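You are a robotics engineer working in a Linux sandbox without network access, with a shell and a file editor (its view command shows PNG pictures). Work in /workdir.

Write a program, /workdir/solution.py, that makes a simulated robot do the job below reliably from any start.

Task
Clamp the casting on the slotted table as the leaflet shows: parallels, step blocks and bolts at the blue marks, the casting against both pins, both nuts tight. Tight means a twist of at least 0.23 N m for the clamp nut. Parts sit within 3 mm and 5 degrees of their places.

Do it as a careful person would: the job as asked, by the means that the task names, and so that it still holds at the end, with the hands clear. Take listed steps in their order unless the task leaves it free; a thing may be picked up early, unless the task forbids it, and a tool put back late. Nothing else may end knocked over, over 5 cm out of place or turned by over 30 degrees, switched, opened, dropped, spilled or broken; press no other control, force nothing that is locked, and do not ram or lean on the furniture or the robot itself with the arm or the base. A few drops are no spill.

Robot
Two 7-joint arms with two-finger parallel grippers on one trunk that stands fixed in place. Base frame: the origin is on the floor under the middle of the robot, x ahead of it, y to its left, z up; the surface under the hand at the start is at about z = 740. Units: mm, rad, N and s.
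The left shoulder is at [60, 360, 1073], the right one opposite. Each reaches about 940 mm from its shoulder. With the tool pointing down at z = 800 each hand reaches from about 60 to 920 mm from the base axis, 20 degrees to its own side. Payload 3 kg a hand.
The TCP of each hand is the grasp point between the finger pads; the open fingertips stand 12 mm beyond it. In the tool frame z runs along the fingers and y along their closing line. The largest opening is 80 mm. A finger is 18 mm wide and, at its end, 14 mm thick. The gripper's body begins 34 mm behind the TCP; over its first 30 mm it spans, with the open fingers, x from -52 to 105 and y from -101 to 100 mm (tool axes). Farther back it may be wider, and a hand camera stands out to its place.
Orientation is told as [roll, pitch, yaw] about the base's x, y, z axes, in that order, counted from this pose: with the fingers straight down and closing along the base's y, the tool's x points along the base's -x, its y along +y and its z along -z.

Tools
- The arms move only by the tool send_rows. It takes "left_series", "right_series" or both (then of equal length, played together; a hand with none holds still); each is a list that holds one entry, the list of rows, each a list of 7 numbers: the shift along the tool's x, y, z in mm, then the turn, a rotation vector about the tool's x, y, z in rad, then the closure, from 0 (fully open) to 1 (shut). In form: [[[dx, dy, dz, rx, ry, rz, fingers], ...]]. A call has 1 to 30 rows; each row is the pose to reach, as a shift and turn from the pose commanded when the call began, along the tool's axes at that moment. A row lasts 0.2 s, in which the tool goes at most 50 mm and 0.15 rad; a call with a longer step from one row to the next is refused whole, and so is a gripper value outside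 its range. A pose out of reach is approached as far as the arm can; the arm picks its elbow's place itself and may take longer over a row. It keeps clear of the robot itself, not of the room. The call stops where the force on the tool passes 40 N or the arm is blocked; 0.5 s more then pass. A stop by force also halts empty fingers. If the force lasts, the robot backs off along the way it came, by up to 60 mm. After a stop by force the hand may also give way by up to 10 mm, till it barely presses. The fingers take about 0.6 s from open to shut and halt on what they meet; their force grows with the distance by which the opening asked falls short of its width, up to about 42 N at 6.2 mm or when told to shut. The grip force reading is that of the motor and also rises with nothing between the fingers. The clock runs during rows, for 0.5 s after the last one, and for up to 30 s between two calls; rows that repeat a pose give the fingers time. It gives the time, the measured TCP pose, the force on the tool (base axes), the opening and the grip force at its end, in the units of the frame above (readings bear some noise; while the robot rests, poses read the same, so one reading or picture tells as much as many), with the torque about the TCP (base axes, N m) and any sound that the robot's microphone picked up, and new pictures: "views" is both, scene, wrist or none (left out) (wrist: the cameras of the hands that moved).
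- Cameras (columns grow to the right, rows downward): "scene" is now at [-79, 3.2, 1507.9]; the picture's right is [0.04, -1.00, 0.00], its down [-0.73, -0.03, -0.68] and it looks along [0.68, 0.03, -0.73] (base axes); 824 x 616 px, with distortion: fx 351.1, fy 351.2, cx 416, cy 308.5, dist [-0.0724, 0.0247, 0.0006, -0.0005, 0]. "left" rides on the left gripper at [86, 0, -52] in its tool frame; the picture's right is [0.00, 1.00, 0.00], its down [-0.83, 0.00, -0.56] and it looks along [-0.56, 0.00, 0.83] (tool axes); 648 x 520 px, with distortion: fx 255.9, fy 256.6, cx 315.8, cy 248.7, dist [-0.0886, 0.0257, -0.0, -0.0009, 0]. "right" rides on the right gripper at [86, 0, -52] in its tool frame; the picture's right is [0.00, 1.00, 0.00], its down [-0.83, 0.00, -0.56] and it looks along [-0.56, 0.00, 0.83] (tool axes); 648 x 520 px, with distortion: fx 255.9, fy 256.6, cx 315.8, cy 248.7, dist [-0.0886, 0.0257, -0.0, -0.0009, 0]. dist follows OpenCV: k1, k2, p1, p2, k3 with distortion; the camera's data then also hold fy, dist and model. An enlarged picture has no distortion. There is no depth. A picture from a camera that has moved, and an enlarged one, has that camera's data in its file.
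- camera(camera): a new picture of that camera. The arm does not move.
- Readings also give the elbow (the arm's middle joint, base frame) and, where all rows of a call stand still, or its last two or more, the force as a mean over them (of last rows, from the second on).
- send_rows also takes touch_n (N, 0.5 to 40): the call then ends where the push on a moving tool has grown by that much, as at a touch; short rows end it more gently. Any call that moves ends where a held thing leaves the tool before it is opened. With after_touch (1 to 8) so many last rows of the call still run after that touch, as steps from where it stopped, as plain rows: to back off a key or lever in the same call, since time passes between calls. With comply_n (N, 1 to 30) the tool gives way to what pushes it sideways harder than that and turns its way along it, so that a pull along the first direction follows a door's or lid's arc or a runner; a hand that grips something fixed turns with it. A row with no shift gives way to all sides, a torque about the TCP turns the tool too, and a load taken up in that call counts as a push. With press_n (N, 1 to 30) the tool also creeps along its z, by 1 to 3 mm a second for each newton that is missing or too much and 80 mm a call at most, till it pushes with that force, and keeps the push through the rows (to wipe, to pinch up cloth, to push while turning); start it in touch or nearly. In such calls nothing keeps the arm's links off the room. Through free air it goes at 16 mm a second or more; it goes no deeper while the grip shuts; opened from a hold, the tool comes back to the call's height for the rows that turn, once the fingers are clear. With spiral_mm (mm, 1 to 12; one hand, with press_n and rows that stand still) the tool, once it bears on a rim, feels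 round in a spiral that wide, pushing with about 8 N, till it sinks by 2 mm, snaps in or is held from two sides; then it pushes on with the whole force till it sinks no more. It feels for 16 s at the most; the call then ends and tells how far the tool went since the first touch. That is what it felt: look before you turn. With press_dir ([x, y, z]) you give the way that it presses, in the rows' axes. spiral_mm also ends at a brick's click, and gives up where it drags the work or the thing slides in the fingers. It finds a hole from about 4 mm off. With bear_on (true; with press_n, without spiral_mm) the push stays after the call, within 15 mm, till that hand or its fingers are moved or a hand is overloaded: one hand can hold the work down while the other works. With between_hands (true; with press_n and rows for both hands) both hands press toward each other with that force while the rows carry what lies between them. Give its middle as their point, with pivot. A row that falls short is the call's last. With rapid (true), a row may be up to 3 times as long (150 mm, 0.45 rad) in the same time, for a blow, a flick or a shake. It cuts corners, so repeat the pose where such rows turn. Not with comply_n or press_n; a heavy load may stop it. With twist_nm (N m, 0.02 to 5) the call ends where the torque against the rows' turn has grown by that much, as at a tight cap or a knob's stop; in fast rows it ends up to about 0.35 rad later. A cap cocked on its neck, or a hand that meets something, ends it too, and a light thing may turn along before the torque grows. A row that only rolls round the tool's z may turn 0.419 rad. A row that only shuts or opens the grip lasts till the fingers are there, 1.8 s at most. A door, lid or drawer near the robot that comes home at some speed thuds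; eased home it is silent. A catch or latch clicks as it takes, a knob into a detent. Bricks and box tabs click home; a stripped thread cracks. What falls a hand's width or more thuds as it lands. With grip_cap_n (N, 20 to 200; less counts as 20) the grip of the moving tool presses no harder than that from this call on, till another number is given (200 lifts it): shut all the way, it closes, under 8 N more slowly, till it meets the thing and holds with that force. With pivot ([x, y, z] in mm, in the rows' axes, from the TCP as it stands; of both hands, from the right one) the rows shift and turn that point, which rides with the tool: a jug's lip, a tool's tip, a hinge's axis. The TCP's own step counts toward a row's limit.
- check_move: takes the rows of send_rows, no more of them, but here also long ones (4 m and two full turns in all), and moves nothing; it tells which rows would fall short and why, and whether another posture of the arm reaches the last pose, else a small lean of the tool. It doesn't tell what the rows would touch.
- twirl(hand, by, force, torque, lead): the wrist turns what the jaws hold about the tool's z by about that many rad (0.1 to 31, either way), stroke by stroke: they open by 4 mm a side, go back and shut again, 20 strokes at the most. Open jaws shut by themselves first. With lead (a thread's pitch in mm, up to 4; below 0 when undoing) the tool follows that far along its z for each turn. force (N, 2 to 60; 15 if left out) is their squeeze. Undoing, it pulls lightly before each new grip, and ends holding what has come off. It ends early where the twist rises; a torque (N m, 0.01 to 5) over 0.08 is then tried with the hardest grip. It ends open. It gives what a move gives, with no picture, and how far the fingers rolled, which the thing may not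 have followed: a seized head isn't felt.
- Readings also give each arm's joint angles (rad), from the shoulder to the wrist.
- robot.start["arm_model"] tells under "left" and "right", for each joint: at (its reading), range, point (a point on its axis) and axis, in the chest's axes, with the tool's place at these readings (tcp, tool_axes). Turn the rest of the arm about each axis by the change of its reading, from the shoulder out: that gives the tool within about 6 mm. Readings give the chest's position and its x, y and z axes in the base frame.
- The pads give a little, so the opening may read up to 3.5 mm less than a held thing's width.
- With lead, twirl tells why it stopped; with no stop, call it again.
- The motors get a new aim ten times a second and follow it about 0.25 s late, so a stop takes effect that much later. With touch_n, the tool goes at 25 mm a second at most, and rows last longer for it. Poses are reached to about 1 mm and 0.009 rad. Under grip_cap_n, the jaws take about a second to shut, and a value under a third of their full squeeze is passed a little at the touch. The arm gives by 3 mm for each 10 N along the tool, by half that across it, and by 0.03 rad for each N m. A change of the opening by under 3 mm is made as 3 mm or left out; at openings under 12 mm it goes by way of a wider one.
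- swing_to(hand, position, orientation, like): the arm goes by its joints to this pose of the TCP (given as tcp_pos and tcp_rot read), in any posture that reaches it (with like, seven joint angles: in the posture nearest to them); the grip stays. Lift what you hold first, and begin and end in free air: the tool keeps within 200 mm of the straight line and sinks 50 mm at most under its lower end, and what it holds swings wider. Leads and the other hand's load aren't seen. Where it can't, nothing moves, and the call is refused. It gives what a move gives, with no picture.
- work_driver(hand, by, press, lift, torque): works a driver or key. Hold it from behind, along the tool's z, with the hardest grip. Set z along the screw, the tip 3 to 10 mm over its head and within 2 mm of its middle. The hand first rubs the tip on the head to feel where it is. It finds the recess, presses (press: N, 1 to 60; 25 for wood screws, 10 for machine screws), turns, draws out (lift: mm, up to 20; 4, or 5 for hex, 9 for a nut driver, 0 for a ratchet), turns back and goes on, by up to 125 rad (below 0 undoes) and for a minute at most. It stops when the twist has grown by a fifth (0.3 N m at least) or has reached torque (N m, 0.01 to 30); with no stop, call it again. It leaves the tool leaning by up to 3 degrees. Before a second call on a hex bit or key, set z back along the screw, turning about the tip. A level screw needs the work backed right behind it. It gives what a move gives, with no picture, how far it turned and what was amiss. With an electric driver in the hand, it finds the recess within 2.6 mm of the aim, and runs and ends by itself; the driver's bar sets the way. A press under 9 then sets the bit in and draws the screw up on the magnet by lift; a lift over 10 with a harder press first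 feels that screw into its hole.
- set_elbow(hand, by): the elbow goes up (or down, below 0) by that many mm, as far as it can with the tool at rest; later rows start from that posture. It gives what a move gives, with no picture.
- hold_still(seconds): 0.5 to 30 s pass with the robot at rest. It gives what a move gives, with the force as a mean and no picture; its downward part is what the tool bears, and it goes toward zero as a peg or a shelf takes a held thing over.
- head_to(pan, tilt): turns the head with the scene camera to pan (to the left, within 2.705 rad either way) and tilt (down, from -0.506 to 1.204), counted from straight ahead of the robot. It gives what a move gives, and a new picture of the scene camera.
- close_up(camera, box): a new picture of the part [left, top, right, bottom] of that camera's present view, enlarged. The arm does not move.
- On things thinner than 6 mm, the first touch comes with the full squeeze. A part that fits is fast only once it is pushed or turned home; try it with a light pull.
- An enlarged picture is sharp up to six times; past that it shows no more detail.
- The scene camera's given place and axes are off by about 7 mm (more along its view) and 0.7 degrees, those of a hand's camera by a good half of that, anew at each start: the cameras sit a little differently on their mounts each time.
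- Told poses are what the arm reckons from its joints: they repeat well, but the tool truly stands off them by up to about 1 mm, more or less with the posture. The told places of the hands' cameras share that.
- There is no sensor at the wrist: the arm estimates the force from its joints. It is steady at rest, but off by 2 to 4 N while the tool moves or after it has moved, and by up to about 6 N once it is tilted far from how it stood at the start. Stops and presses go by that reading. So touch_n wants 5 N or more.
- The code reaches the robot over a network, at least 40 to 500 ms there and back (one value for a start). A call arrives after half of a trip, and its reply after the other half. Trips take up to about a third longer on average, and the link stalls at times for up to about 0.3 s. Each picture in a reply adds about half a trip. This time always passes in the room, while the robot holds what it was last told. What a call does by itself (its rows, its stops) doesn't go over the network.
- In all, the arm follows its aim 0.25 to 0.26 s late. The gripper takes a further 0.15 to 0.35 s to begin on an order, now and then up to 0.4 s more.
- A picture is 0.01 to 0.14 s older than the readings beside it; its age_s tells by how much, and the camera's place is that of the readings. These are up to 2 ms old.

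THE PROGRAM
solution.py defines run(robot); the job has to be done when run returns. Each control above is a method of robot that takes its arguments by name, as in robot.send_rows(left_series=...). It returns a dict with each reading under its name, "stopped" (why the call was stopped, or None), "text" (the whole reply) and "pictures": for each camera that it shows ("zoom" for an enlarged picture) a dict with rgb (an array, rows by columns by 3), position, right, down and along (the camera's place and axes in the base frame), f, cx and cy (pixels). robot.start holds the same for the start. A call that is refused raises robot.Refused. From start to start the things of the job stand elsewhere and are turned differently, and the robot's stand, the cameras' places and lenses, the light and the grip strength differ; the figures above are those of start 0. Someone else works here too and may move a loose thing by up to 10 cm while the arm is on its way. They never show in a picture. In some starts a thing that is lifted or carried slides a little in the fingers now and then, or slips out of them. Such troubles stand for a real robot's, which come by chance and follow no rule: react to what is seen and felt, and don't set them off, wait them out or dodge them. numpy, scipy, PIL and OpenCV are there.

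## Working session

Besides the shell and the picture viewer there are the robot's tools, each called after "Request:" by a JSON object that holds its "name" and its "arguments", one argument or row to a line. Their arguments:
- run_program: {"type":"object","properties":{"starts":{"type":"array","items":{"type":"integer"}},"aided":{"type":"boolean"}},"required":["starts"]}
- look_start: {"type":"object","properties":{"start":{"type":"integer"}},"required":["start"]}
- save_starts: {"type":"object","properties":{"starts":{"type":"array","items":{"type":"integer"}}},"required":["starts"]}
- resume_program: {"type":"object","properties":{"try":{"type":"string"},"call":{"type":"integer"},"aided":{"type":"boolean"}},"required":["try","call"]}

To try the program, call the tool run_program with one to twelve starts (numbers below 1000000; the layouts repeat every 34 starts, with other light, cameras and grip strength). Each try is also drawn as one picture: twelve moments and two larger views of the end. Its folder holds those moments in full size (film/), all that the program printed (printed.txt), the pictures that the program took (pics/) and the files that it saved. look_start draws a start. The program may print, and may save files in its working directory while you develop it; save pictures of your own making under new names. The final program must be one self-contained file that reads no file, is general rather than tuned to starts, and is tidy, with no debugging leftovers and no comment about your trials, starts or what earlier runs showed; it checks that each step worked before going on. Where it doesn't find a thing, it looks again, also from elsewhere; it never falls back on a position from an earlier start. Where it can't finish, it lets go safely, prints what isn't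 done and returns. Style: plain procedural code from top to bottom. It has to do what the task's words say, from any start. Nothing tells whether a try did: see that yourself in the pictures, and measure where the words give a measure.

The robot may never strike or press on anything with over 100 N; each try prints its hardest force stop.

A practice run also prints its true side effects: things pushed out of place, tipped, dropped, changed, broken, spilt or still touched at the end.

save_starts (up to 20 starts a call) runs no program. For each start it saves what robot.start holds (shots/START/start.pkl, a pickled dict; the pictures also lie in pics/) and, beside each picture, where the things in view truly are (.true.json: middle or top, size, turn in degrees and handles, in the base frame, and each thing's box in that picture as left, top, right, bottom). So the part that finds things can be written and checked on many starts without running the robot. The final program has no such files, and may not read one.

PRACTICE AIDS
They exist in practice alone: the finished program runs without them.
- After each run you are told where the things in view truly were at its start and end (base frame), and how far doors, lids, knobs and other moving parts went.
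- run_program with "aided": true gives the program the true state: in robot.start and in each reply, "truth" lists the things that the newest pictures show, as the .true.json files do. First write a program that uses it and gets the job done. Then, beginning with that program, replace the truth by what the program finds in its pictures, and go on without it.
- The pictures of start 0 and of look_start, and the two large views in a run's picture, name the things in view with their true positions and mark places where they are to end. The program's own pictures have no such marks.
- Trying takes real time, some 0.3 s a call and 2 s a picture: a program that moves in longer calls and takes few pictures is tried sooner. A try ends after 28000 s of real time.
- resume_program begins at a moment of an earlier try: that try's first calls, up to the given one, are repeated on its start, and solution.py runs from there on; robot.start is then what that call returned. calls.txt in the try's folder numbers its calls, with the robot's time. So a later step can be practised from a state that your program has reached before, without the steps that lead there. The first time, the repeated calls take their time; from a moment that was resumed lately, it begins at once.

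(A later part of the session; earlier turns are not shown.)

Request:
{"name": "run_program", "arguments": {
  "starts": [86,109,110,111,113,114,115,116,117,119],
  "aided": true
}}

```text
start 86: the program ran to its end; ended at 1728 s after 833 calls; force stops 0; side effects: none; picture: runs/033_start86/film.png
truly, at the start (base frame, mm): slotted table middle [654.0, -1.0, 756.0], turned -93.0 degrees; aluminium casting middle [738.0, 395.0, 768.0], turned -119.0 degrees; stop pin middle [520.0, 320.0, 775.0], turned -52.0 degrees; tee bolt middle [559.0, 301.0, 796.0], turned -80.0 degrees; steel parallel middle [804.0, -411.0, 745.0], turned 79.0 degrees; step block middle [803.0, 273.0, 773.0], turned 35.0 degrees; strap clamp middle [659.0, 339.0, 766.0], turned -80.0 degrees; clamp washer middle [657.0, 237.0, 762.0], turned -80.0 degrees; stop pin middle [607.0, -475.0, 763.0], turned -126.0 degrees; tee bolt middle [538.0, -397.0, 796.0], turned -79.0 degrees; steel parallel middle [751.0, -343.0, 761.0], turned -154.0 degrees; step block middle [652.0, -200.0, 752.0], turned -5.0 degrees; strap clamp middle [645.0, -397.0, 766.0], turned -79.0 degrees; clamp washer middle [607.0, -302.0, 762.0], turned -79.0 degrees; clamp nut middle [572.0, 171.0, 760.0], turned 25.0 degrees; clamp nut middle [496.0, -356.0, 760.0], turned -79.0 degrees
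truly, at the end (base frame, mm): slotted table middle [654.0, -1.0, 756.0], turned -93.0 degrees; aluminium casting middle [654.0, -2.0, 806.0], turned 87.0 degrees; stop pin middle [689.0, 27.0, 783.0], turned -71.0 degrees; tee bolt middle [658.0, 59.0, 798.0], turned -99.0 degrees; steel parallel middle [639.0, 0.0, 781.0], turned -93.0 degrees; step block middle [648.0, 98.0, 793.0], turned -94.0 degrees; strap clamp middle [659.0, 67.0, 820.0], turned 87.0 degrees; clamp washer middle [658.0, 59.0, 829.0], turned -98.0 degrees; stop pin middle [686.0, -33.0, 783.0], turned -116.0 degrees; tee bolt middle [650.0, -61.0, 798.0], turned -9.0 degrees; step block middle [636.0, -99.0, 793.0], turned -94.0 degrees; strap clamp middle [650.0, -71.0, 820.0], turned -94.0 degrees; clamp washer middle [650.0, -62.0, 829.0], turned -99.0 degrees; clamp nut middle [658.0, 58.0, 840.0], turned 159.0 degrees; clamp nut middle [650.0, -61.0, 840.0], turned 90.0 degrees; clamp parts board middle [632.0, -354.0, 752.0], turned -79.0 degrees
Mishap: the block is not where it was.
The casting is clamped.

start 109: the program ran to its end; ended at 1624 s after 882 calls; force stops 0; side effects: none; picture: runs/033_start109/film.png
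truly, at the start (base frame, mm): slotted table middle [636.0, -88.0, 756.0], turned -71.0 degrees; aluminium casting middle [685.0, 348.0, 764.0], turned 124.0 degrees; stop pin middle [563.0, 379.0, 763.0], turned -81.0 degrees; tee bolt middle [524.0, 202.0, 796.0], turned -80.0 degrees; steel parallel middle [791.0, -416.0, 749.0], turned -81.0 degrees; step block middle [701.0, 140.0, 773.0], turned 172.0 degrees; strap clamp middle [624.0, 239.0, 766.0], turned -80.0 degrees; clamp washer middle [622.0, 138.0, 762.0], turned -80.0 degrees; stop pin middle [461.0, -411.0, 763.0], turned -94.0 degrees; tee bolt middle [509.0, -388.0, 796.0], turned -94.0 degrees; steel parallel middle [678.0, -449.0, 761.0], turned 76.0 degrees; step block middle [682.0, -314.0, 773.0], turned 117.0 degrees; strap clamp middle [612.0, -415.0, 766.0], turned -94.0 degrees; clamp washer middle [599.0, -314.0, 762.0], turned -94.0 degrees; clamp nut middle [570.0, 185.0, 760.0], turned 170.0 degrees; clamp nut middle [460.0, -310.0, 752.0], turned -92.0 degrees
truly, at the end (base frame, mm): slotted table middle [637.0, -88.0, 756.0], turned -71.0 degrees; aluminium casting middle [637.0, -87.0, 806.0], turned 109.0 degrees; stop pin middle [659.0, -49.0, 783.0], turned -94.0 degrees; tee bolt middle [618.0, -31.0, 798.0], turned -77.0 degrees; steel parallel middle [623.0, -93.0, 781.0], turned 109.0 degrees; step block middle [593.0, 2.0, 793.0], turned -71.0 degrees; strap clamp middle [616.0, -22.0, 820.0], turned 108.0 degrees; clamp washer middle [618.0, -32.0, 829.0], turned -137.0 degrees; stop pin middle [678.0, -105.0, 783.0], turned -60.0 degrees; tee bolt middle [656.0, -145.0, 798.0], turned -76.0 degrees; steel parallel middle [650.0, -83.0, 781.0], turned 110.0 degrees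; step block middle [658.0, -186.0, 793.0], turned -71.0 degrees; strap clamp middle [659.0, -154.0, 820.0], turned -70.0 degrees; clamp washer middle [656.0, -145.0, 829.0], turned -90.0 degrees; clamp nut middle [618.0, -31.0, 840.0], turned -81.0 degrees; clamp nut middle [656.0, -145.0, 840.0], turned 54.0 degrees
Mishap: the parallel slipped.
Mishap: the pin slipped.
Mishap: the bolt does not go into its slot.
The casting is clamped.

start 110: the program ran to its end; ended at 1544 s after 870 calls; force stops 0; side effects: none; picture: runs/033_start110/film.png
truly, at the start (base frame, mm): slotted table middle [759.0, -84.0, 756.0], turned -106.0 degrees; aluminium casting middle [901.0, 228.0, 767.0], turned -144.0 degrees; stop pin middle [569.0, 249.0, 763.0], turned -121.0 degrees; tee bolt middle [655.0, 217.0, 796.0], turned -85.0 degrees; steel parallel middle [879.0, -424.0, 749.0], turned 158.0 degrees; step block middle [901.0, 113.0, 773.0], turned 90.0 degrees; strap clamp middle [758.0, 247.0, 766.0], turned -85.0 degrees; clamp washer middle [747.0, 145.0, 762.0], turned -85.0 degrees; stop pin middle [676.0, -507.0, 763.0], turned 169.0 degrees; tee bolt middle [599.0, -381.0, 796.0], turned -89.0 degrees; steel parallel middle [799.0, -399.0, 761.0], turned -93.0 degrees; step block middle [743.0, -326.0, 773.0], turned -63.0 degrees; strap clamp middle [705.0, -400.0, 766.0], turned -89.0 degrees; clamp washer middle [683.0, -300.0, 762.0], turned -89.0 degrees; clamp nut middle [566.0, 127.0, 748.0], turned -146.0 degrees; clamp nut middle [622.0, -309.0, 760.0], turned -175.0 degrees
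truly, at the end (base frame, mm): slotted table middle [760.0, -84.0, 756.0], turned -106.0 degrees; aluminium casting middle [760.0, -85.0, 806.0], turned -106.0 degrees; stop pin middle [800.0, -64.0, 783.0], turned -166.0 degrees; tee bolt middle [777.0, -26.0, 798.0], turned -112.0 degrees; steel parallel middle [772.0, -88.0, 781.0], turned -106.0 degrees; step block middle [777.0, 14.0, 793.0], turned -106.0 degrees; strap clamp middle [779.0, -19.0, 820.0], turned 74.0 degrees; clamp washer middle [777.0, -26.0, 829.0], turned -95.0 degrees; stop pin middle [783.0, -122.0, 783.0], turned 170.0 degrees; tee bolt middle [743.0, -141.0, 798.0], turned -112.0 degrees; steel parallel middle [746.0, -80.0, 781.0], turned -106.0 degrees; step block middle [720.0, -175.0, 793.0], turned -107.0 degrees; strap clamp middle [740.0, -150.0, 820.0], turned -107.0 degrees; clamp washer middle [743.0, -142.0, 829.0], turned -91.0 degrees; clamp nut middle [777.0, -26.0, 840.0], turned -44.0 degrees; clamp nut middle [743.0, -141.0, 840.0], turned -25.0 degrees
Mishap: the bolt does not go into its slot.
The casting is clamped.

start 111: the program ran to its end; ended at 3150 s after 1665 calls; force stops 0; side effects: clamping nut1 on the floor; picture: runs/033_start111/film.png
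truly, at the start (base frame, mm): slotted table middle [686.0, -88.0, 756.0], turned -86.0 degrees; aluminium casting middle [742.0, 275.0, 768.0], turned -116.0 degrees; stop pin middle [611.0, 360.0, 763.0], turned 35.0 degrees; tee bolt middle [547.0, 237.0, 796.0], turned -89.0 degrees; steel parallel middle [820.0, -467.0, 749.0], turned -143.0 degrees; step block middle [755.0, 165.0, 773.0], turned 23.0 degrees; strap clamp middle [652.0, 258.0, 766.0], turned -89.0 degrees; clamp washer middle [633.0, 158.0, 762.0], turned -89.0 degrees; stop pin middle [567.0, -436.0, 775.0], turned -88.0 degrees; tee bolt middle [557.0, -386.0, 796.0], turned -100.0 degrees; steel parallel middle [716.0, -433.0, 761.0], turned -100.0 degrees; step block middle [743.0, -240.0, 752.0], turned 8.0 degrees; strap clamp middle [657.0, -423.0, 766.0], turned -100.0 degrees; clamp washer middle [654.0, -321.0, 762.0], turned -100.0 degrees; clamp nut middle [532.0, 189.0, 760.0], turned 77.0 degrees; clamp nut middle [558.0, -208.0, 748.0], turned 3.0 degrees
truly, at the end (base frame, mm): slotted table middle [686.0, -88.0, 756.0], turned -86.0 degrees; aluminium casting middle [687.0, -87.0, 806.0], turned -86.0 degrees; stop pin middle [718.0, -55.0, 783.0], turned 4.0 degrees; tee bolt middle [682.0, -28.0, 797.0], turned -86.0 degrees; steel parallel middle [701.0, -86.0, 781.0], turned -86.0 degrees; step block middle [666.0, 10.0, 793.0], turned -86.0 degrees; strap clamp middle [681.0, -19.0, 820.0], turned 95.0 degrees; clamp washer middle [682.0, -28.0, 829.0], turned -103.0 degrees; tee bolt middle [691.0, -147.0, 798.0], turned -91.0 degrees; steel parallel middle [671.0, -89.0, 781.0], turned -85.0 degrees; step block middle [682.0, -187.0, 793.0], turned -85.0 degrees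; strap clamp middle [692.0, -155.0, 820.0], turned -85.0 degrees; clamp washer middle [691.0, -147.0, 829.0], turned -83.0 degrees; clamp nut middle [691.0, -147.0, 840.0], turned 166.0 degrees; clamp nut middle [388.0, -77.0, 14.0], turned 91.0 degrees; clamp parts board middle [659.0, -378.0, 752.0], turned -100.0 degrees
Mishap: the nut slipped.
Mishap: no nut was found.
Mishap: no nut was found.
Mishap: no nut was found.
Mishap: no nut was found.
Mishap: no nut was found.
Mishap: no nut was found.
Mishap: no nut was found.
Giving up: too many mishaps.
Not done: the left nut is not in its place.

start 113: the program ran to its end; ended at 1419 s after 785 calls; force stops 0; side effects: none; picture: runs/033_start113/film.png
truly, at the start (base frame, mm): slotted table middle [728.0, 99.0, 756.0], turned -94.0 degrees; aluminium casting middle [798.0, 528.0, 768.0], turned 67.0 degrees; stop pin middle [550.0, 566.0, 763.0], turned 116.0 degrees; tee bolt middle [603.0, 446.0, 796.0], turned -90.0 degrees; steel parallel middle [813.0, -288.0, 761.0], turned -98.0 degrees; step block middle [823.0, 432.0, 773.0], turned 98.0 degrees; strap clamp middle [707.0, 467.0, 766.0], turned -90.0 degrees; clamp washer middle [688.0, 367.0, 762.0], turned -90.0 degrees; stop pin middle [648.0, -261.0, 775.0], turned -15.0 degrees; tee bolt middle [610.0, -203.0, 796.0], turned -98.0 degrees; steel parallel middle [744.0, -264.0, 761.0], turned 76.0 degrees; step block middle [821.0, -155.0, 773.0], turned -53.0 degrees; strap clamp middle [711.0, -238.0, 766.0], turned -98.0 degrees; clamp washer middle [705.0, -136.0, 762.0], turned -98.0 degrees; clamp nut middle [502.0, 369.0, 748.0], turned -100.0 degrees; clamp nut middle [586.0, -41.0, 748.0], turned -135.0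 degrees
truly, at the end (base frame, mm): slotted table middle [728.0, 99.0, 756.0], turned -94.0 degrees; aluminium casting middle [728.0, 99.0, 806.0], turned -93.0 degrees; stop pin middle [763.0, 127.0, 783.0], turned 91.0 degrees; tee bolt middle [731.0, 159.0, 798.0], turned -99.0 degrees; step block middle [723.0, 199.0, 793.0], turned -94.0 degrees; strap clamp middle [732.0, 167.0, 820.0], turned 87.0 degrees; clamp washer middle [731.0, 159.0, 829.0], turned -138.0 degrees; stop pin middle [760.0, 67.0, 783.0], turned 42.0 degrees; tee bolt middle [725.0, 39.0, 798.0], turned -99.0 degrees; steel parallel middle [712.0, 100.0, 781.0], turned -93.0 degrees; step block middle [710.0, 0.0, 793.0], turned -94.0 degrees; strap clamp middle [724.0, 30.0, 820.0], turned -94.0 degrees; clamp washer middle [724.0, 39.0, 829.0], turned -91.0 degrees; clamp nut middle [731.0, 159.0, 840.0], turned 8.0 degrees; clamp nut middle [725.0, 39.0, 840.0], turned 7.0 degrees; clamp parts board middle [703.0, 422.0, 752.0], turned -90.0 degrees
Mishap: the parallel slipped.
Mishap: the block slipped.
The casting is clamped.

start 114: the program ran to its end; ended at 1561 s after 883 calls; force stops 0; side effects: none; picture: runs/033_start114/film.png
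truly, at the start (base frame, mm): slotted table middle [693.0, -12.0, 756.0], turned -114.0 degrees; aluminium casting middle [748.0, 416.0, 765.0], turned 154.0 degrees; stop pin middle [621.0, 386.0, 775.0], turned 25.0 degrees; tee bolt middle [555.0, 300.0, 796.0], turned -86.0 degrees; steel parallel middle [725.0, -430.0, 761.0], turned -109.0 degrees; step block middle [743.0, 249.0, 773.0], turned 91.0 degrees; strap clamp middle [659.0, 327.0, 766.0], turned -86.0 degrees; clamp washer middle [645.0, 226.0, 762.0], turned -86.0 degrees; stop pin middle [438.0, -400.0, 763.0], turned 162.0 degrees; tee bolt middle [532.0, -344.0, 796.0], turned -109.0 degrees; steel parallel middle [682.0, -416.0, 761.0], turned -109.0 degrees; step block middle [777.0, -231.0, 752.0], turned -60.0 degrees; strap clamp middle [625.0, -397.0, 766.0], turned -109.0 degrees; clamp washer middle [639.0, -295.0, 762.0], turned -109.0 degrees; clamp nut middle [571.0, 176.0, 760.0], turned 97.0 degrees; clamp nut middle [545.0, -269.0, 760.0], turned -30.0 degrees
truly, at the end (base frame, mm): slotted table middle [693.0, -12.0, 756.0], turned -114.0 degrees; aluminium casting middle [693.0, -13.0, 806.0], turned 66.0 degrees; stop pin middle [711.0, -53.0, 783.0], turned -9.0 degrees; tee bolt middle [717.0, 43.0, 798.0], turned -119.0 degrees; step block middle [721.0, 82.0, 793.0], turned -114.0 degrees; strap clamp middle [720.0, 49.0, 820.0], turned 66.0 degrees; clamp washer middle [717.0, 43.0, 829.0], turned -88.0 degrees; stop pin middle [735.0, 2.0, 783.0], turned 156.0 degrees; tee bolt middle [668.0, -67.0, 798.0], turned -119.0 degrees; steel parallel middle [680.0, -6.0, 781.0], turned -113.0 degrees; step block middle [643.0, -98.0, 793.0], turned -114.0 degrees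; strap clamp middle [664.0, -75.0, 820.0], turned -115.0 degrees; clamp washer middle [668.0, -67.0, 829.0], turned -54.0 degrees; clamp nut middle [717.0, 43.0, 840.0], turned -137.0 degrees; clamp nut middle [668.0, -67.0, 840.0], turned 103.0 degrees; clamp parts board middle [635.0, -352.0, 752.0], turned -109.0 degrees
Mishap: the parallel slipped.
The casting is clamped.

start 115: the program ran to its end; ended at 1374 s after 538 calls; force stops 0; side effects: none; picture: runs/033_start115/film.png
truly, at the start (base frame, mm): slotted table middle [583.0, 20.0, 756.0], turned -77.0 degrees; aluminium casting middle [722.0, 368.0, 768.0], turned 164.0 degrees; stop pin middle [481.0, 437.0, 775.0], turned 108.0 degrees; tee bolt middle [505.0, 394.0, 796.0], turned -107.0 degrees; steel parallel middle [722.0, -332.0, 761.0], turned 87.0 degrees; step block middle [685.0, 228.0, 773.0], turned -172.0 degrees; strap clamp middle [611.0, 381.0, 766.0], turned -107.0 degrees; clamp washer middle [562.0, 292.0, 762.0], turned -107.0 degrees; stop pin middle [405.0, -396.0, 763.0], turned 33.0 degrees; tee bolt middle [494.0, -301.0, 796.0], turned -89.0 degrees; steel parallel middle [667.0, -290.0, 761.0], turned -132.0 degrees; step block middle [672.0, -214.0, 773.0], turned 108.0 degrees; strap clamp middle [600.0, -319.0, 766.0], turned -89.0 degrees; clamp washer middle [578.0, -220.0, 762.0], turned -89.0 degrees; clamp nut middle [465.0, 273.0, 760.0], turned -37.0 degrees; clamp nut middle [406.0, -209.0, 748.0], turned -128.0 degrees
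truly, at the end (base frame, mm): slotted table middle [583.0, 20.0, 756.0], turned -77.0 degrees; aluminium casting middle [584.0, 21.0, 806.0], turned 102.0 degrees; stop pin middle [609.0, 57.0, 783.0], turned 102.0 degrees; tee bolt middle [570.0, 79.0, 797.0], turned -167.0 degrees; steel parallel middle [598.0, 24.0, 781.0], turned 103.0 degrees; step block middle [593.0, -79.0, 793.0], turned -77.0 degrees; strap clamp middle [611.0, 381.0, 766.0], turned -107.0 degrees; clamp washer middle [562.0, 292.0, 762.0], turned -107.0 degrees; stop pin middle [622.0, -2.0, 783.0], turned 45.0 degrees; tee bolt middle [595.0, -39.0, 797.0], turned -77.0 degrees; steel parallel middle [569.0, 17.0, 781.0], turned -77.0 degrees; step block middle [460.0, -90.0, 752.0], turned 52.0 degrees; strap clamp middle [600.0, -319.0, 766.0], turned -89.0 degrees; clamp washer middle [578.0, -219.0, 762.0], turned -89.0 degrees; clamp nut middle [465.0, 273.0, 760.0], turned -37.0 degrees; clamp nut middle [406.0, -209.0, 748.0], turned -128.0 degrees
Mishap: the left hand did not get there.
Mishap: the left hand did not get there.
Mishap: the left hand did not get there.
Mishap: the left hand did not get there.
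Mishap: the left hand did not get there.
Mishap: the left hand did not get there.
Mishap: the left hand did not get there.
Giving up: too many mishaps.
Not done: the left step block is not in its place; the left strap is not in its place; the right strap is not in its place; the right washer is not in its place; the left washer is not in its place; the right nut is not in its place; the left nut is not in its place.

start 116: the program ran to its end; ended at 1510 s after 843 calls; force stops 0; side effects: none; picture: runs/033_start116/film.png
truly, at the start (base frame, mm): slotted table middle [738.0, -19.0, 756.0], turned -114.0 degrees; aluminium casting middle [885.0, 382.0, 764.0], turned 62.0 degrees; stop pin middle [616.0, 403.0, 763.0], turned -27.0 degrees; tee bolt middle [620.0, 306.0, 796.0], turned -90.0 degrees; steel parallel middle [852.0, -338.0, 745.0], turned -89.0 degrees; step block middle [877.0, 202.0, 761.0], turned -2.0 degrees; strap clamp middle [725.0, 327.0, 766.0], turned -90.0 degrees; clamp washer middle [705.0, 227.0, 762.0], turned -90.0 degrees; stop pin middle [683.0, -470.0, 763.0], turned 154.0 degrees; tee bolt middle [601.0, -356.0, 796.0], turned -86.0 degrees; steel parallel middle [767.0, -364.0, 761.0], turned -86.0 degrees; step block middle [764.0, -194.0, 769.0], turned -33.0 degrees; strap clamp middle [707.0, -369.0, 766.0], turned -86.0 degrees; clamp washer middle [681.0, -270.0, 762.0], turned -86.0 degrees; clamp nut middle [605.0, 252.0, 760.0], turned 36.0 degrees; clamp nut middle [612.0, -303.0, 760.0], turned 15.0 degrees
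truly, at the end (base frame, mm): slotted table middle [738.0, -19.0, 756.0], turned -114.0 degrees; aluminium casting middle [738.0, -20.0, 806.0], turned 66.0 degrees; stop pin middle [780.0, -5.0, 783.0], turned -37.0 degrees; tee bolt middle [761.0, 36.0, 798.0], turned -120.0 degrees; steel parallel middle [725.0, -14.0, 781.0], turned 66.0 degrees; step block middle [768.0, 77.0, 793.0], turned -114.0 degrees; strap clamp middle [765.0, 44.0, 820.0], turned 65.0 degrees; clamp washer middle [762.0, 36.0, 829.0], turned -103.0 degrees; stop pin middle [756.0, -60.0, 783.0], turned -165.0 degrees; tee bolt middle [712.0, -73.0, 798.0], turned -29.0 degrees; step block middle [687.0, -104.0, 793.0], turned -114.0 degrees; strap clamp middle [709.0, -81.0, 820.0], turned -114.0 degrees; clamp washer middle [712.0, -73.0, 829.0], turned -59.0 degrees; clamp nut middle [761.0, 36.0, 840.0], turned 155.0 degrees; clamp nut middle [712.0, -73.0, 840.0], turned 138.0 degrees; clamp parts board middle [699.0, -324.0, 752.0], turned -86.0 degrees
Mishap: the casting is not where it was.
The casting is clamped.

start 117: the program ran to its end; ended at 1556 s after 887 calls; force stops 0; side effects: none; picture: runs/033_start117/film.png
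truly, at the start (base frame, mm): slotted table middle [683.0, 16.0, 756.0], turned -85.0 degrees; aluminium casting middle [741.0, 365.0, 768.0], turned -92.0 degrees; stop pin middle [607.0, 444.0, 747.0], turned 13.0 degrees; tee bolt middle [550.0, 314.0, 796.0], turned -73.0 degrees; steel parallel middle [698.0, -400.0, 761.0], turned 55.0 degrees; step block middle [785.0, 270.0, 773.0], turned -116.0 degrees; strap clamp middle [645.0, 363.0, 766.0], turned -73.0 degrees; clamp washer middle [655.0, 261.0, 762.0], turned -73.0 degrees; stop pin middle [550.0, -355.0, 775.0], turned 5.0 degrees; tee bolt middle [539.0, -271.0, 796.0], turned -114.0 degrees; steel parallel middle [674.0, -368.0, 761.0], turned 70.0 degrees; step block middle [715.0, -281.0, 773.0], turned -6.0 degrees; strap clamp middle [628.0, -332.0, 766.0], turned -114.0 degrees; clamp washer middle [649.0, -232.0, 762.0], turned -114.0 degrees; clamp nut middle [519.0, 249.0, 754.0], turned 170.0 degrees; clamp nut middle [547.0, -209.0, 760.0], turned 130.0 degrees
truly, at the end (base frame, mm): slotted table middle [683.0, 16.0, 756.0], turned -85.0 degrees; aluminium casting middle [684.0, 15.0, 806.0], turned -85.0 degrees; stop pin middle [714.0, 49.0, 783.0], turned 84.0 degrees; tee bolt middle [678.0, 76.0, 797.0], turned -86.0 degrees; steel parallel middle [697.0, 17.0, 781.0], turned 94.0 degrees; step block middle [663.0, 114.0, 793.0], turned -86.0 degrees; strap clamp middle [677.0, 84.0, 821.0], turned 94.0 degrees; clamp washer middle [678.0, 75.0, 830.0], turned -98.0 degrees; stop pin middle [719.0, -11.0, 783.0], turned 50.0 degrees; tee bolt middle [687.0, -44.0, 798.0], turned -91.0 degrees; steel parallel middle [668.0, 16.0, 781.0], turned 95.0 degrees; step block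 middle [679.0, -85.0, 793.0], turned -86.0 degrees; strap clamp middle [688.0, -54.0, 820.0], turned -86.0 degrees; clamp washer middle [687.0, -44.0, 829.0], turned -95.0 degrees; clamp nut middle [519.0, 249.0, 754.0], turned 170.0 degrees; clamp nut middle [687.0, -44.0, 840.0], turned -103.0 degrees
Mishap: the nut is not down on its washer.
Mishap: the nut is not down on its washer.
Mishap: the nut is not down on its washer.
The casting seems to be out of its place.
Mishap: the nut is not down on its washer.
Mishap: the nut is not down on its washer.
Mishap: the nut is not down on its washer.
Mishap: the nut is not down on its washer.
Giving up: too many mishaps.
Not done: the left nut is not in its place; the right nut may not be tight.

start 119: the program ran to its end; ended at 1314 s after 724 calls; force stops 0; side effects: none; picture: runs/033_start119/film.png
truly, at the start (base frame, mm): slotted table middle [658.0, -34.0, 756.0], turned -76.0 degrees; aluminium casting middle [790.0, 368.0, 764.0], turned -70.0 degrees; stop pin middle [584.0, 379.0, 763.0], turned -50.0 degrees; tee bolt middle [535.0, 273.0, 796.0], turned -90.0 degrees; steel parallel middle [798.0, -419.0, 758.0], turned 134.0 degrees; step block middle [761.0, 165.0, 773.0], turned -38.0 degrees; strap clamp middle [640.0, 293.0, 766.0], turned -90.0 degrees; clamp washer middle [620.0, 193.0, 762.0], turned -90.0 degrees; stop pin middle [460.0, -364.0, 763.0], turned 87.0 degrees; tee bolt middle [551.0, -355.0, 796.0], turned -97.0 degrees; steel parallel middle [712.0, -397.0, 761.0], turned -97.0 degrees; step block middle [725.0, -313.0, 773.0], turned -98.0 degrees; strap clamp middle [653.0, -389.0, 766.0], turned -97.0 degrees; clamp washer middle [646.0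, -287.0, 762.0], turned -97.0 degrees; clamp nut middle [555.0, 217.0, 760.0], turned -37.0 degrees; clamp nut middle [534.0, -257.0, 760.0], turned -74.0 degrees
truly, at the end (base frame, mm): slotted table middle [658.0, -34.0, 756.0], turned -77.0 degrees; aluminium casting middle [659.0, -34.0, 806.0], turned -76.0 degrees; stop pin middle [684.0, 3.0, 783.0], turned -77.0 degrees; tee bolt middle [644.0, 24.0, 798.0], turned -82.0 degrees; steel parallel middle [673.0, -32.0, 781.0], turned -77.0 degrees; step block middle [624.0, 60.0, 793.0], turned -76.0 degrees; strap clamp middle [643.0, 33.0, 820.0], turned 103.0 degrees; clamp washer middle [645.0, 24.0, 829.0], turned -131.0 degrees; stop pin middle [698.0, -55.0, 783.0], turned 103.0 degrees; tee bolt middle [674.0, -92.0, 798.0], turned -82.0 degrees; steel parallel middle [644.0, -37.0, 781.0], turned -77.0 degrees; step block middle [670.0, -134.0, 793.0], turned -77.0 degrees; strap clamp middle [676.0, -101.0, 820.0], turned -78.0 degrees; clamp washer middle [673.0, -92.0, 829.0], turned -85.0 degrees; clamp nut middle [644.0, 24.0, 840.0], turned 67.0 degrees; clamp nut middle [674.0, -92.0, 840.0], turned 55.0 degrees
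The casting is clamped.
```

```bash
cd /workdir; rm -f faults.txt; grep -n -B14 -A10 "Mishap: the nut slipped" runs/033_start111/dev.txt | cut -c1-230; echo ======; grep -n -m2 -B22 -A6 "Mishap" runs/033_start115/dev.txt | cut -c1-260
```

```text
142-[459 816s]   pick_up v85 washer 0.76 err [ 0.1 -0.   0.9] tilt 0.4/0 dyaw 0.2
143-[459 816s]   pick_up v85 washer 0.76 err [ 0.1 -0.   0.9] tilt 0.4/0 dyaw 0.2
144-[467 824s]   hold v86 0.9s 0.84 moved [ 0.9 -0.5 -0. ] [ 0.  -0.8  0. ] err [-1.2  0.2  0.9] tilt 0.8/1 dyaw 3.2
145-[467 824s]   measure_table v86 table 0.89 err [0.1 0.5 0. ] tilt 0.1/0 dyaw 0.5
146-[467 824s]   over_bolt v86 bolt 0.76 err [-0.8 -0.4 -0.3] tilt 0.1/0 dyaw 0.3
147-[476 836s]   measure_table v87 table 0.88 err [ 0.3  0.3 -0.1] tilt 0.1/0 dyaw 0.5
148-[476 836s]   sits v87 left washer True 0.80 [ 0.5 -0.8  0.1] 0.1 true [ 0.2  0.1 -0.5] -17 tilt 0
149-[476 836s] ==== STEP right nut
150-[484 845s] stock v88 1.1s nut0.85 | nut err [0.1 0.5 0. ] tilt 0.0/0 dyaw -35.2
151-[485 846s] plan nut 1.6s right cost 5.0 w 28 open 40 at [ 0.   0.  15.3] lean 0/0
152-[488 849s]   pick_up v90 nut 0.84 err [-0.1  0.3  0.5] tilt 1.4/0 dyaw -35.2
153-[488 849s]   pick_up v90 nut 0.84 err [-0.1  0.3  0.4] tilt 1.4/0 dyaw -35.2
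154-[494 856s] STOP send_rows stopped in row 6 (right hand): the held thing left the tool; the commanded pose is now the measured one
155-[495 857s] NOTE heard thud, thud
156:[495 857s] # Mishap: the nut slipped.
157-[496 858s] == survey [ 558.6 -207.5  740. ]
158-[502 864s] stock v91 0.4s nut0.86 
159-[502 864s] == inspect
160-[508 869s]   measure_table v94 table 0.86 err [-0.1  0.6  0.2] tilt 0.1/0 dyaw 0.5
161-[508 870s]   sits v93 right step block True 0.88 [ 0.3  0.2 -0.1] 0.2 true [1.1 0.5 0. ] 1 tilt 0
162-[508 870s]   measure_table v94 table 0.86 err [-0.1  0.6  0.2] tilt 0.1/0 dyaw 0.5
163-[508 870s]   sits v93 right washer True 0.74 [1.  0.3 0.1] 0.1 true [ 1.9  0.7 -0.5] 5 tilt 0
164-[508 870s]   measure_table v94 table 0.86 err [-0.1  0.6  0.2] tilt 0.1/0 dyaw 0.5
165-[508 871s]   sits v93 right strap True 0.86 [ 1.  1. -0.] 0.1 true [ 2.3  1.7 -0.5] 1 tilt 0
166-[508 871s]   measure_table v94 table 0.86 err [-0.1  0.6  0.2] tilt 0.1/0 dyaw 0.5
======
89-[307 683s] == survey [567.9 320.4 742. ] 0
90-[313 692s] stock v59 4.0s washer0.88 strap0.76 nut0.51 
91-[313 692s] == survey [482.9  20.4 742. ] 0
92-[319 700s] stock v61 1.8s washer0.74 nut0.91 washer0.77 nut0.51 block0.91 
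93-[327 711s] stock v63 1.6s block0.88 | block err [-0.3 -0.2  0. ] tilt 90.0/90 dyaw 9.3
94-[327 711s] plan block 0.5s None
95-[327 712s] plan block 0.5s None
96-[327 713s] plan block 0.9s None
97-[327 713s] plan block 0.4s None
98-[327 714s] plan block 1.0s None
99-[327 715s] plan block 0.5s None
100-[327 715s] plan block 0.7s None
101-[328 720s] plan block 4.4s right cost 9.5 w 28 open 40 at [-12.4   7.1  14. ] lean 5/5
102-[331 722s]   pick_up v65 block 0.92 err [ 0.  -0.4 -0.4] tilt 90.3/90 dyaw 9.0
103-[331 722s]   pick_up v65 block 0.92 err [ 0.  -0.4 -0.4] tilt 90.3/90 dyaw 9.0
104-[339 735s]   hold v66 1.0s 0.92 moved [-0.3 -0.1 -0.2] [ 0.2  0.1 -0.3] err [ 0.1  1.1 -0.2] tilt 90.1/90 dyaw 34.1
105-[343 741s]   lower 0.4
106-[345 744s] ==== STEP left step block
107-[353 753s] stock v67 1.4s washer0.74 block0.90 | block err [ 0.5 -0.2  0. ] tilt 90.0/90 dyaw 7.6
108-[356 758s] plan block 3.9s left cost 20.3 w 36 open 56 at [ 6.   6.4 30.2] lean 50/40
109-[359 762s] NOTE left hand out of reach, approached as far as the arm can row 7 (row 7: the arm would meet the robot's body; short by 19.0 mm and 0.105 rad)
110-[360 763s] NOTE left hand out of reach, approached as far as the arm can row 3 (row 3: the arm would meet the robot's body; short by 14.0 mm and 0.087 rad)
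111:[360 763s] # Mishap: the left hand did not get there.
112-[361 764s] == survey [458.1 -25.2 740. ]
113-[368 771s] stock v69 0.7s washer0.78 nut0.87 block0.69 
114-[368 771s] == inspect
115-[374 777s]   measure_table v72 table 0.88 err [-0.1  0.5 -0.2] tilt 0.2/0 dyaw -0.4
116-[374 778s]   sits v71 right bolt True 0.86 [-0.3 -1.1 -0. ] 0.1 true [-1.6 -0.2  0.5] 0 tilt 0
117-[374 778s]   measure_table v72 table 0.88 err [-0.1  0.5 -0.2] tilt 0.2/0 dyaw -0.4
118-[374 779s]   sits v71 right step block True 0.92 [ 0.6 -0.3 -0.2] 0.1 true [-0.5  0.3  0. ] 0 tilt 0
119-[374 779s]   measure_table v72 table 0.88 err [-0.1  0.5 -0.2] tilt 0.2/0 dyaw -0.4
120-[374 780s]   sits v71 casting True 0.86 [ 1.4  0.  -0.2] 0.4 true [ 1.2  0.7 -0.6] -1 tilt 0
121-[374 780s]   measure_table v72 table 0.88 err [-0.1  0.5 -0.2] tilt 0.2/0 dyaw -0.4
122-[374 780s]   sits v71 left bolt True 0.79 [ 0.6  0.5 -0. ] 0.2 true [0.6 0.4 0.5] 0 tilt 0
123-[374 780s] stock v71 0.3s washer0.78 nut0.87 strap0.73 block0.69 
124-[374 814s]   on table nut 34s None
125-[374 814s] ==== STEP left step block
126-[382 829s] stock v73 0.7s washer0.78 block0.92 | block err [0.5 0.1 0. ] tilt 90.0/90 dyaw 7.7
127-[385 833s] plan block 4.0s left cost 20.0 w 36 open 48 at [ 6.   6.4 30.2] lean 50/40
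128-[388 838s] NOTE left hand out of reach, approached as far as the arm can row 7 (row 7: the arm would meet the robot's body; short by 18.0 mm and 0.105 rad)
129-[389 839s] NOTE left hand out of reach, approached as far as the arm can row 3 (row 3: the arm would meet the robot's body; short by 18.0 mm and 0.105 rad)
130:[389 839s] # Mishap: the left hand did not get there.
131-[390 840s] == survey [457.7 -26.7 740. ]
132-[397 850s] stock v75 0.8s washer0.78 nut0.88 block0.72 
133-[397 850s] == inspect
134-[403 856s]   measure_table v78 table 0.88 err [-0.2  0.3 -0.3] tilt 0.2/0 dyaw -0.4
135-[403 856s]   sits v77 right bolt True 0.86 [-0.5 -0.9 -0. ] 0.1 true [-1.6 -0.2  0.5] 0 tilt 0
136-[403 856s]   measure_table v78 table 0.88 err [-0.2  0.3 -0.3] tilt 0.2/0 dyaw -0.4
```

```bash
cd /workdir && grep -n "GAP\|stroke\|Mishap\|seems" runs/033_start117/dev.txt | cut -c1-200 | head -50; grep -h GAP runs/03[123]*/dev.txt | awk '{print $5}' | sort -n | tr '\n' ' '
```

```text
149:[542 1033s]   stroke 10 160 {} False rolled 160 (26.7, 28.7) off [ 0.5 -0.2  0.9] bolt[ -2.2 -59.8  25. ]-5 strap[ -1.  -69.9  48. ]1 nut[ -1.2 -59.9  68. ]-24
150:[549 1049s]   stroke 11 160 {} False rolled 160 (27.2, 29.4) off [ 0.7 -0.5  0.1] bolt[ -1.2 -59.9  25. ]-6 strap[ -1.  -69.9  48. ]1 nut[ -0.2 -60.   68. ]179
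151:[556 1066s]   stroke 12 160 {} False rolled 160 (27.4, 29.2) off [-0.4 -0.5 -0.6] bolt[ -1.2 -59.9  26. ]-6 strap[ -1.  -69.9  48. ]1 nut[ -1.2 -59.9  68. ]19
152:[563 1080s]   stroke 13 160 {} False rolled 160 (27.4, 28.7) off [-0.1 -0.1  1. ] bolt[ -1.2 -59.9  26. ]-6 strap[ -1.  -69.9  48. ]1 nut[ -1.2 -59.9  68. ]-10
154:[576 1101s]   stroke 15 90 {'twist_nm': 0.26} True rolled 2 (26.9, 29.1) off [ 0.  -1.1  0.7] bolt[ -1.2 -59.9  26. ]-6 strap[ -1.  -69.9  48. ]0 nut[ -1.2 -59.9  68. ]-11
156:[584 1107s]   GAP v89 1.34 bolt[ -1.2 -59.9  26. ]-6 strap[ -1.  -69.9  48. ]0 nut[ -1.2 -59.9  68. ]-11
157:[584 1107s] # Mishap: the nut is not down on its washer.
177:[625 1169s]   stroke 4 90 {'twist_nm': 0.26} True rolled 2 (26.7, 29.8) off [-0.1 -0.8 -0.2] bolt[ -1.2 -59.8  26. ]-5 strap[ -1.  -69.9  48. ]1 nut[ -1.2 -59.8  68. ]-12
179:[633 1175s]   GAP v95 1.77 bolt[ -1.2 -59.8  26. ]-5 strap[ -1.  -69.9  48. ]1 nut[ -1.2 -59.8  68. ]-12
180:[633 1175s] # Mishap: the nut is not down on its washer.
200:[674 1245s]   stroke 4 90 {'twist_nm': 0.26} True rolled 3 (26.8, 29.0) off [ 0.1 -0.5 -0.1] bolt[ -0.3 -59.5  26. ]-5 strap[ -0.1 -69.6  48. ]1 nut[ -0.3 -59.5  68. ]-13
202:[682 1254s]   GAP v101 1.46 bolt[ -0.3 -59.5  26. ]-5 strap[ -0.1 -69.6  48. ]1 nut[ -0.3 -59.5  68. ]-13
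203:[682 1254s] # Mishap: the nut is not down on its washer.
219:[701 1273s] # The casting seems to be out of its place.
226:[729 1326s]   stroke 4 90 {'twist_nm': 0.26} True rolled 6 (26.8, 29.3) off [ 0.3 -1.4 -0.4] bolt[ -2.1 -59.9  26. ]-5 strap[ -1.9 -70.   48. ]1 nut[ -2.1 -59.9  68. ]-14
228:[737 1333s]   GAP v109 1.32 bolt[ -2.1 -59.9  26. ]-5 strap[ -1.9 -70.   48. ]1 nut[ -2.1 -59.9  68. ]-14
229:[737 1333s] # Mishap: the nut is not down on its washer.
249:[778 1401s]   stroke 4 90 {'twist_nm': 0.26} True rolled 6 (26.8, 29.9) off [-0.1  0.2  0.9] bolt[ -0.4 -59.4  26. ]-5 strap[ -0.2 -69.4  48. ]-0 nut[ -0.4 -59.4  68. ]-15
251:[786 1409s]   GAP v115 1.63 bolt[ -0.4 -59.4  26. ]-5 strap[ -0.2 -69.4  48. ]-0 nut[ -0.4 -59.4  68. ]-15
252:[786 1409s] # Mishap: the nut is not down on its washer.
272:[827 1474s]   stroke 4 90 {'twist_nm': 0.26} True rolled 9 (27.0, 28.8) off [-0.5  0.2 -0.1] bolt[ -1.2 -59.7  26. ]-5 strap[ -1.  -69.7  48. ]-0 nut[ -1.2 -59.7  68. ]-16
274:[835 1481s]   GAP v121 1.94 bolt[ -1.2 -59.7  26. ]-5 strap[ -1.  -69.7  48. ]-0 nut[ -1.2 -59.7  68. ]-16
275:[835 1481s] # Mishap: the nut is not down on its washer.
295:[876 1547s]   stroke 4 90 {'twist_nm': 0.26} True rolled 9 (26.8, 29.0) off [-0.3  0.9  0.6] bolt[  0.  -59.3  26. ]-5 strap[  0.3 -69.3  48. ]-0 nut[  0.  -59.3  68. ]-17
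297:[884 1555s]   GAP v127 1.58 bolt[  0.  -59.3  26. ]-5 strap[  0.3 -69.3  48. ]-0 nut[  0.  -59.3  68. ]-17
298:[884 1555s] # Mishap: the nut is not down on its washer.
0.00 0.00 0.00 0.00 0.00 0.00 0.00 0.00 0.00 0.00 0.00 0.00 0.00 0.00 0.00 0.00 0.00 0.01 0.07 0.08 0.11 0.12 0.13 0.13 0.15 0.17 0.18 0.20 0.22 0.24 0.26 0.26 0.28 0.31 0.32 0.32 0.37 0.38 0.39 0.43 0.43 0.44 0.52 0.54 0.57 0.59 0.65 0.69 0.71 0.98 0.98 1.00 1.13 1.32 1.34 1.46 1.58 1.63 1.77 1.94 
```

```bash
cd /workdir && sed -n 78,90p runs/033_start115/dev.txt | cut -c1-220; sed -n 204,222p runs/033_start117/dev.txt | cut -c1-200; grep -n close_up runs/033_start117/calls.txt | awk '$1+0>570 && $1+0<640' ; cat pm.py; ls runs/033_start117/pics | grep png | sed -n 85,100p | tr '\n' ' '; cat runs/033_start117/pics/010_zoom.json | head -c 900
```

```text
[276 629s] ==== STEP right step block
[284 638s] stock v54 1.9s block0.89 | block err [0.  0.3 0. ] tilt 0.0/0 dyaw -0.2
[285 645s] plan block 6.5s left cost 6.1 w 36 open 48 at [ 6.   0.  28.4] lean 0/0
[288 649s]   pick_up v56 block 0.93 err [-0.5 -0.1 -0. ] tilt 0.4/0 dyaw -0.8
[288 649s]   pick_up v56 block 0.93 err [-0.5 -0.1 -0. ] tilt 0.4/0 dyaw -0.8
[296 666s]   hold v57 1.8s 0.88 moved [-0.2  0.4  0.3] [-0.1  0.6 -0.1] err [ 0.7 -1.2  0.1] tilt 0.8/0 dyaw -0.4
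[296 666s]   measure_table v57 table 0.89 err [0.2 0.2 0.2] tilt 0.1/0 dyaw -0.4
[302 676s]   lower -0.3
[305 680s]   measure_table v58 table 0.77 err [0.4 0.1 0. ] tilt 0.1/0 dyaw -0.4
[305 680s]   sits v58 right step block True 0.89 [ 0.2  0.1 -0.1] 0.4 true [-0.5  0.3  0. ] 0 tilt 0
[305 680s] ==== STEP left step block
[307 683s] == survey [567.9 320.4 742. ] 0
[313 692s] stock v59 4.0s washer0.88 strap0.76 nut0.51 
[683 1255s] == survey [684.4 -44.1 740. ]
[689 1259s] stock v102 0.3s nut0.73 
[689 1259s] == inspect
[695 1265s]   measure_table v105 table 0.75 err [ 1.3 -0.1  0.3] tilt 0.1/0 dyaw -0.5
[695 1265s]   sits v104 right nut True 0.76 [-1.6  0.1 -0.1] 0.0 true [-1.2 -0.1 -0. ] -14 tilt 0
[695 1265s]   measure_table v105 table 0.75 err [ 1.3 -0.1  0.3] tilt 0.1/0 dyaw -0.5
[695 1265s]   sits v104 right strap True 0.75 [-1.7 -1.  -0.1] 0.7 true [-1.1 -1.2 -0.5] 0 tilt 0
[695 1265s]   measure_table v105 table 0.75 err [ 1.3 -0.1  0.3] tilt 0.1/0 dyaw -0.5
[695 1266s]   sits v104 right step block True 0.76 [ 0.5 -0.3 -0.1] 2.5 true [ 0.2 -1.4  0. ] 0 tilt 0
[695 1266s]   measure_table v105 table 0.75 err [ 1.3 -0.1  0.3] tilt 0.1/0 dyaw -0.5
[695 1266s]   sits v104 left washer True 0.63 [ 0.1 -0.7  0.1] 0.0 true [ 0.2 -0.8  0.5] -12 tilt 0
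[695 1266s]   measure_table v105 table 0.75 err [ 1.3 -0.1  0.3] tilt 0.1/0 dyaw -0.5
[695 1267s]   sits v104 casting False 0.65 [-0.2 -0.6 -0. ] 1.3 true [ 0.9 -1.1 -0.6] 0 tilt 0
[701 1273s]   measure_table v107 table 0.69 err [ 1.3 -0.1 -0.2] tilt 0.0/0 dyaw -0.6
[701 1273s]   sits v106 casting False 0.66 [-1.  -0.6  0.2] 0.6 true [ 0.9 -1.1 -0.6] 0 tilt 0
[701 1273s] # The casting seems to be out of its place.
[701 1273s]   measure_table v105 table 0.75 err [ 1.3 -0.1  0.3] tilt 0.1/0 dyaw -0.5
[701 1274s]   sits v104 left strap True 0.69 [-0.9 -0.9  0. ] 0.2 true [-0.1 -0.7  0.5] 0 tilt 0
[701 1274s]   measure_table v105 table 0.75 err [ 1.3 -0.1  0.3] tilt 0.1/0 dyaw -0.5
581:581 1067.8 s close_up
584:584 1072.0 s close_up
588:588 1077.5 s close_up
591:591 1080.8 s close_up
594:594 1084.0 s close_up
597:597 1088.5 s close_up
630:630 1145.8 s close_up
633:633 1150.1 s close_up
637:637 1155.5 s close_up
import sys,glob,cv2,numpy as np
run=sys.argv[1]; cols=int(sys.argv[2]); sc=float(sys.argv[3]); ims=[]
for n in sys.argv[4:]:
    f=sorted(glob.glob(f'/workdir/runs/{run}/pics/{int(n):03d}_*.png'))[0]; im=cv2.resize(cv2.imread(f)[::-1,::-1],(int(648*sc),int(520*sc)),interpolation=cv2.INTER_AREA)
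    cv2.putText(im,n,(4,16),0,.6,(255,255,255),2); ims.append(im)
while len(ims)%cols: ims.append(ims[0]*0)
cv2.imwrite('/workdir/m.png',np.vstack([np.hstack(ims[i:i+cols]) for i in range(0,len(ims),cols)]))
497_zoom.png 500_zoom.png 505_zoom.png 513_zoom.png 591_right.png 599_right.png 606_right.png 613_right.png 626_right.png 632_zoom.png 635_zoom.png 639_zoom.png 642_zoom.png 645_zoom.png 648_zoom.png 677_right.png cat: runs/033_start117/pics/010_zoom.json: No such file or directory
```

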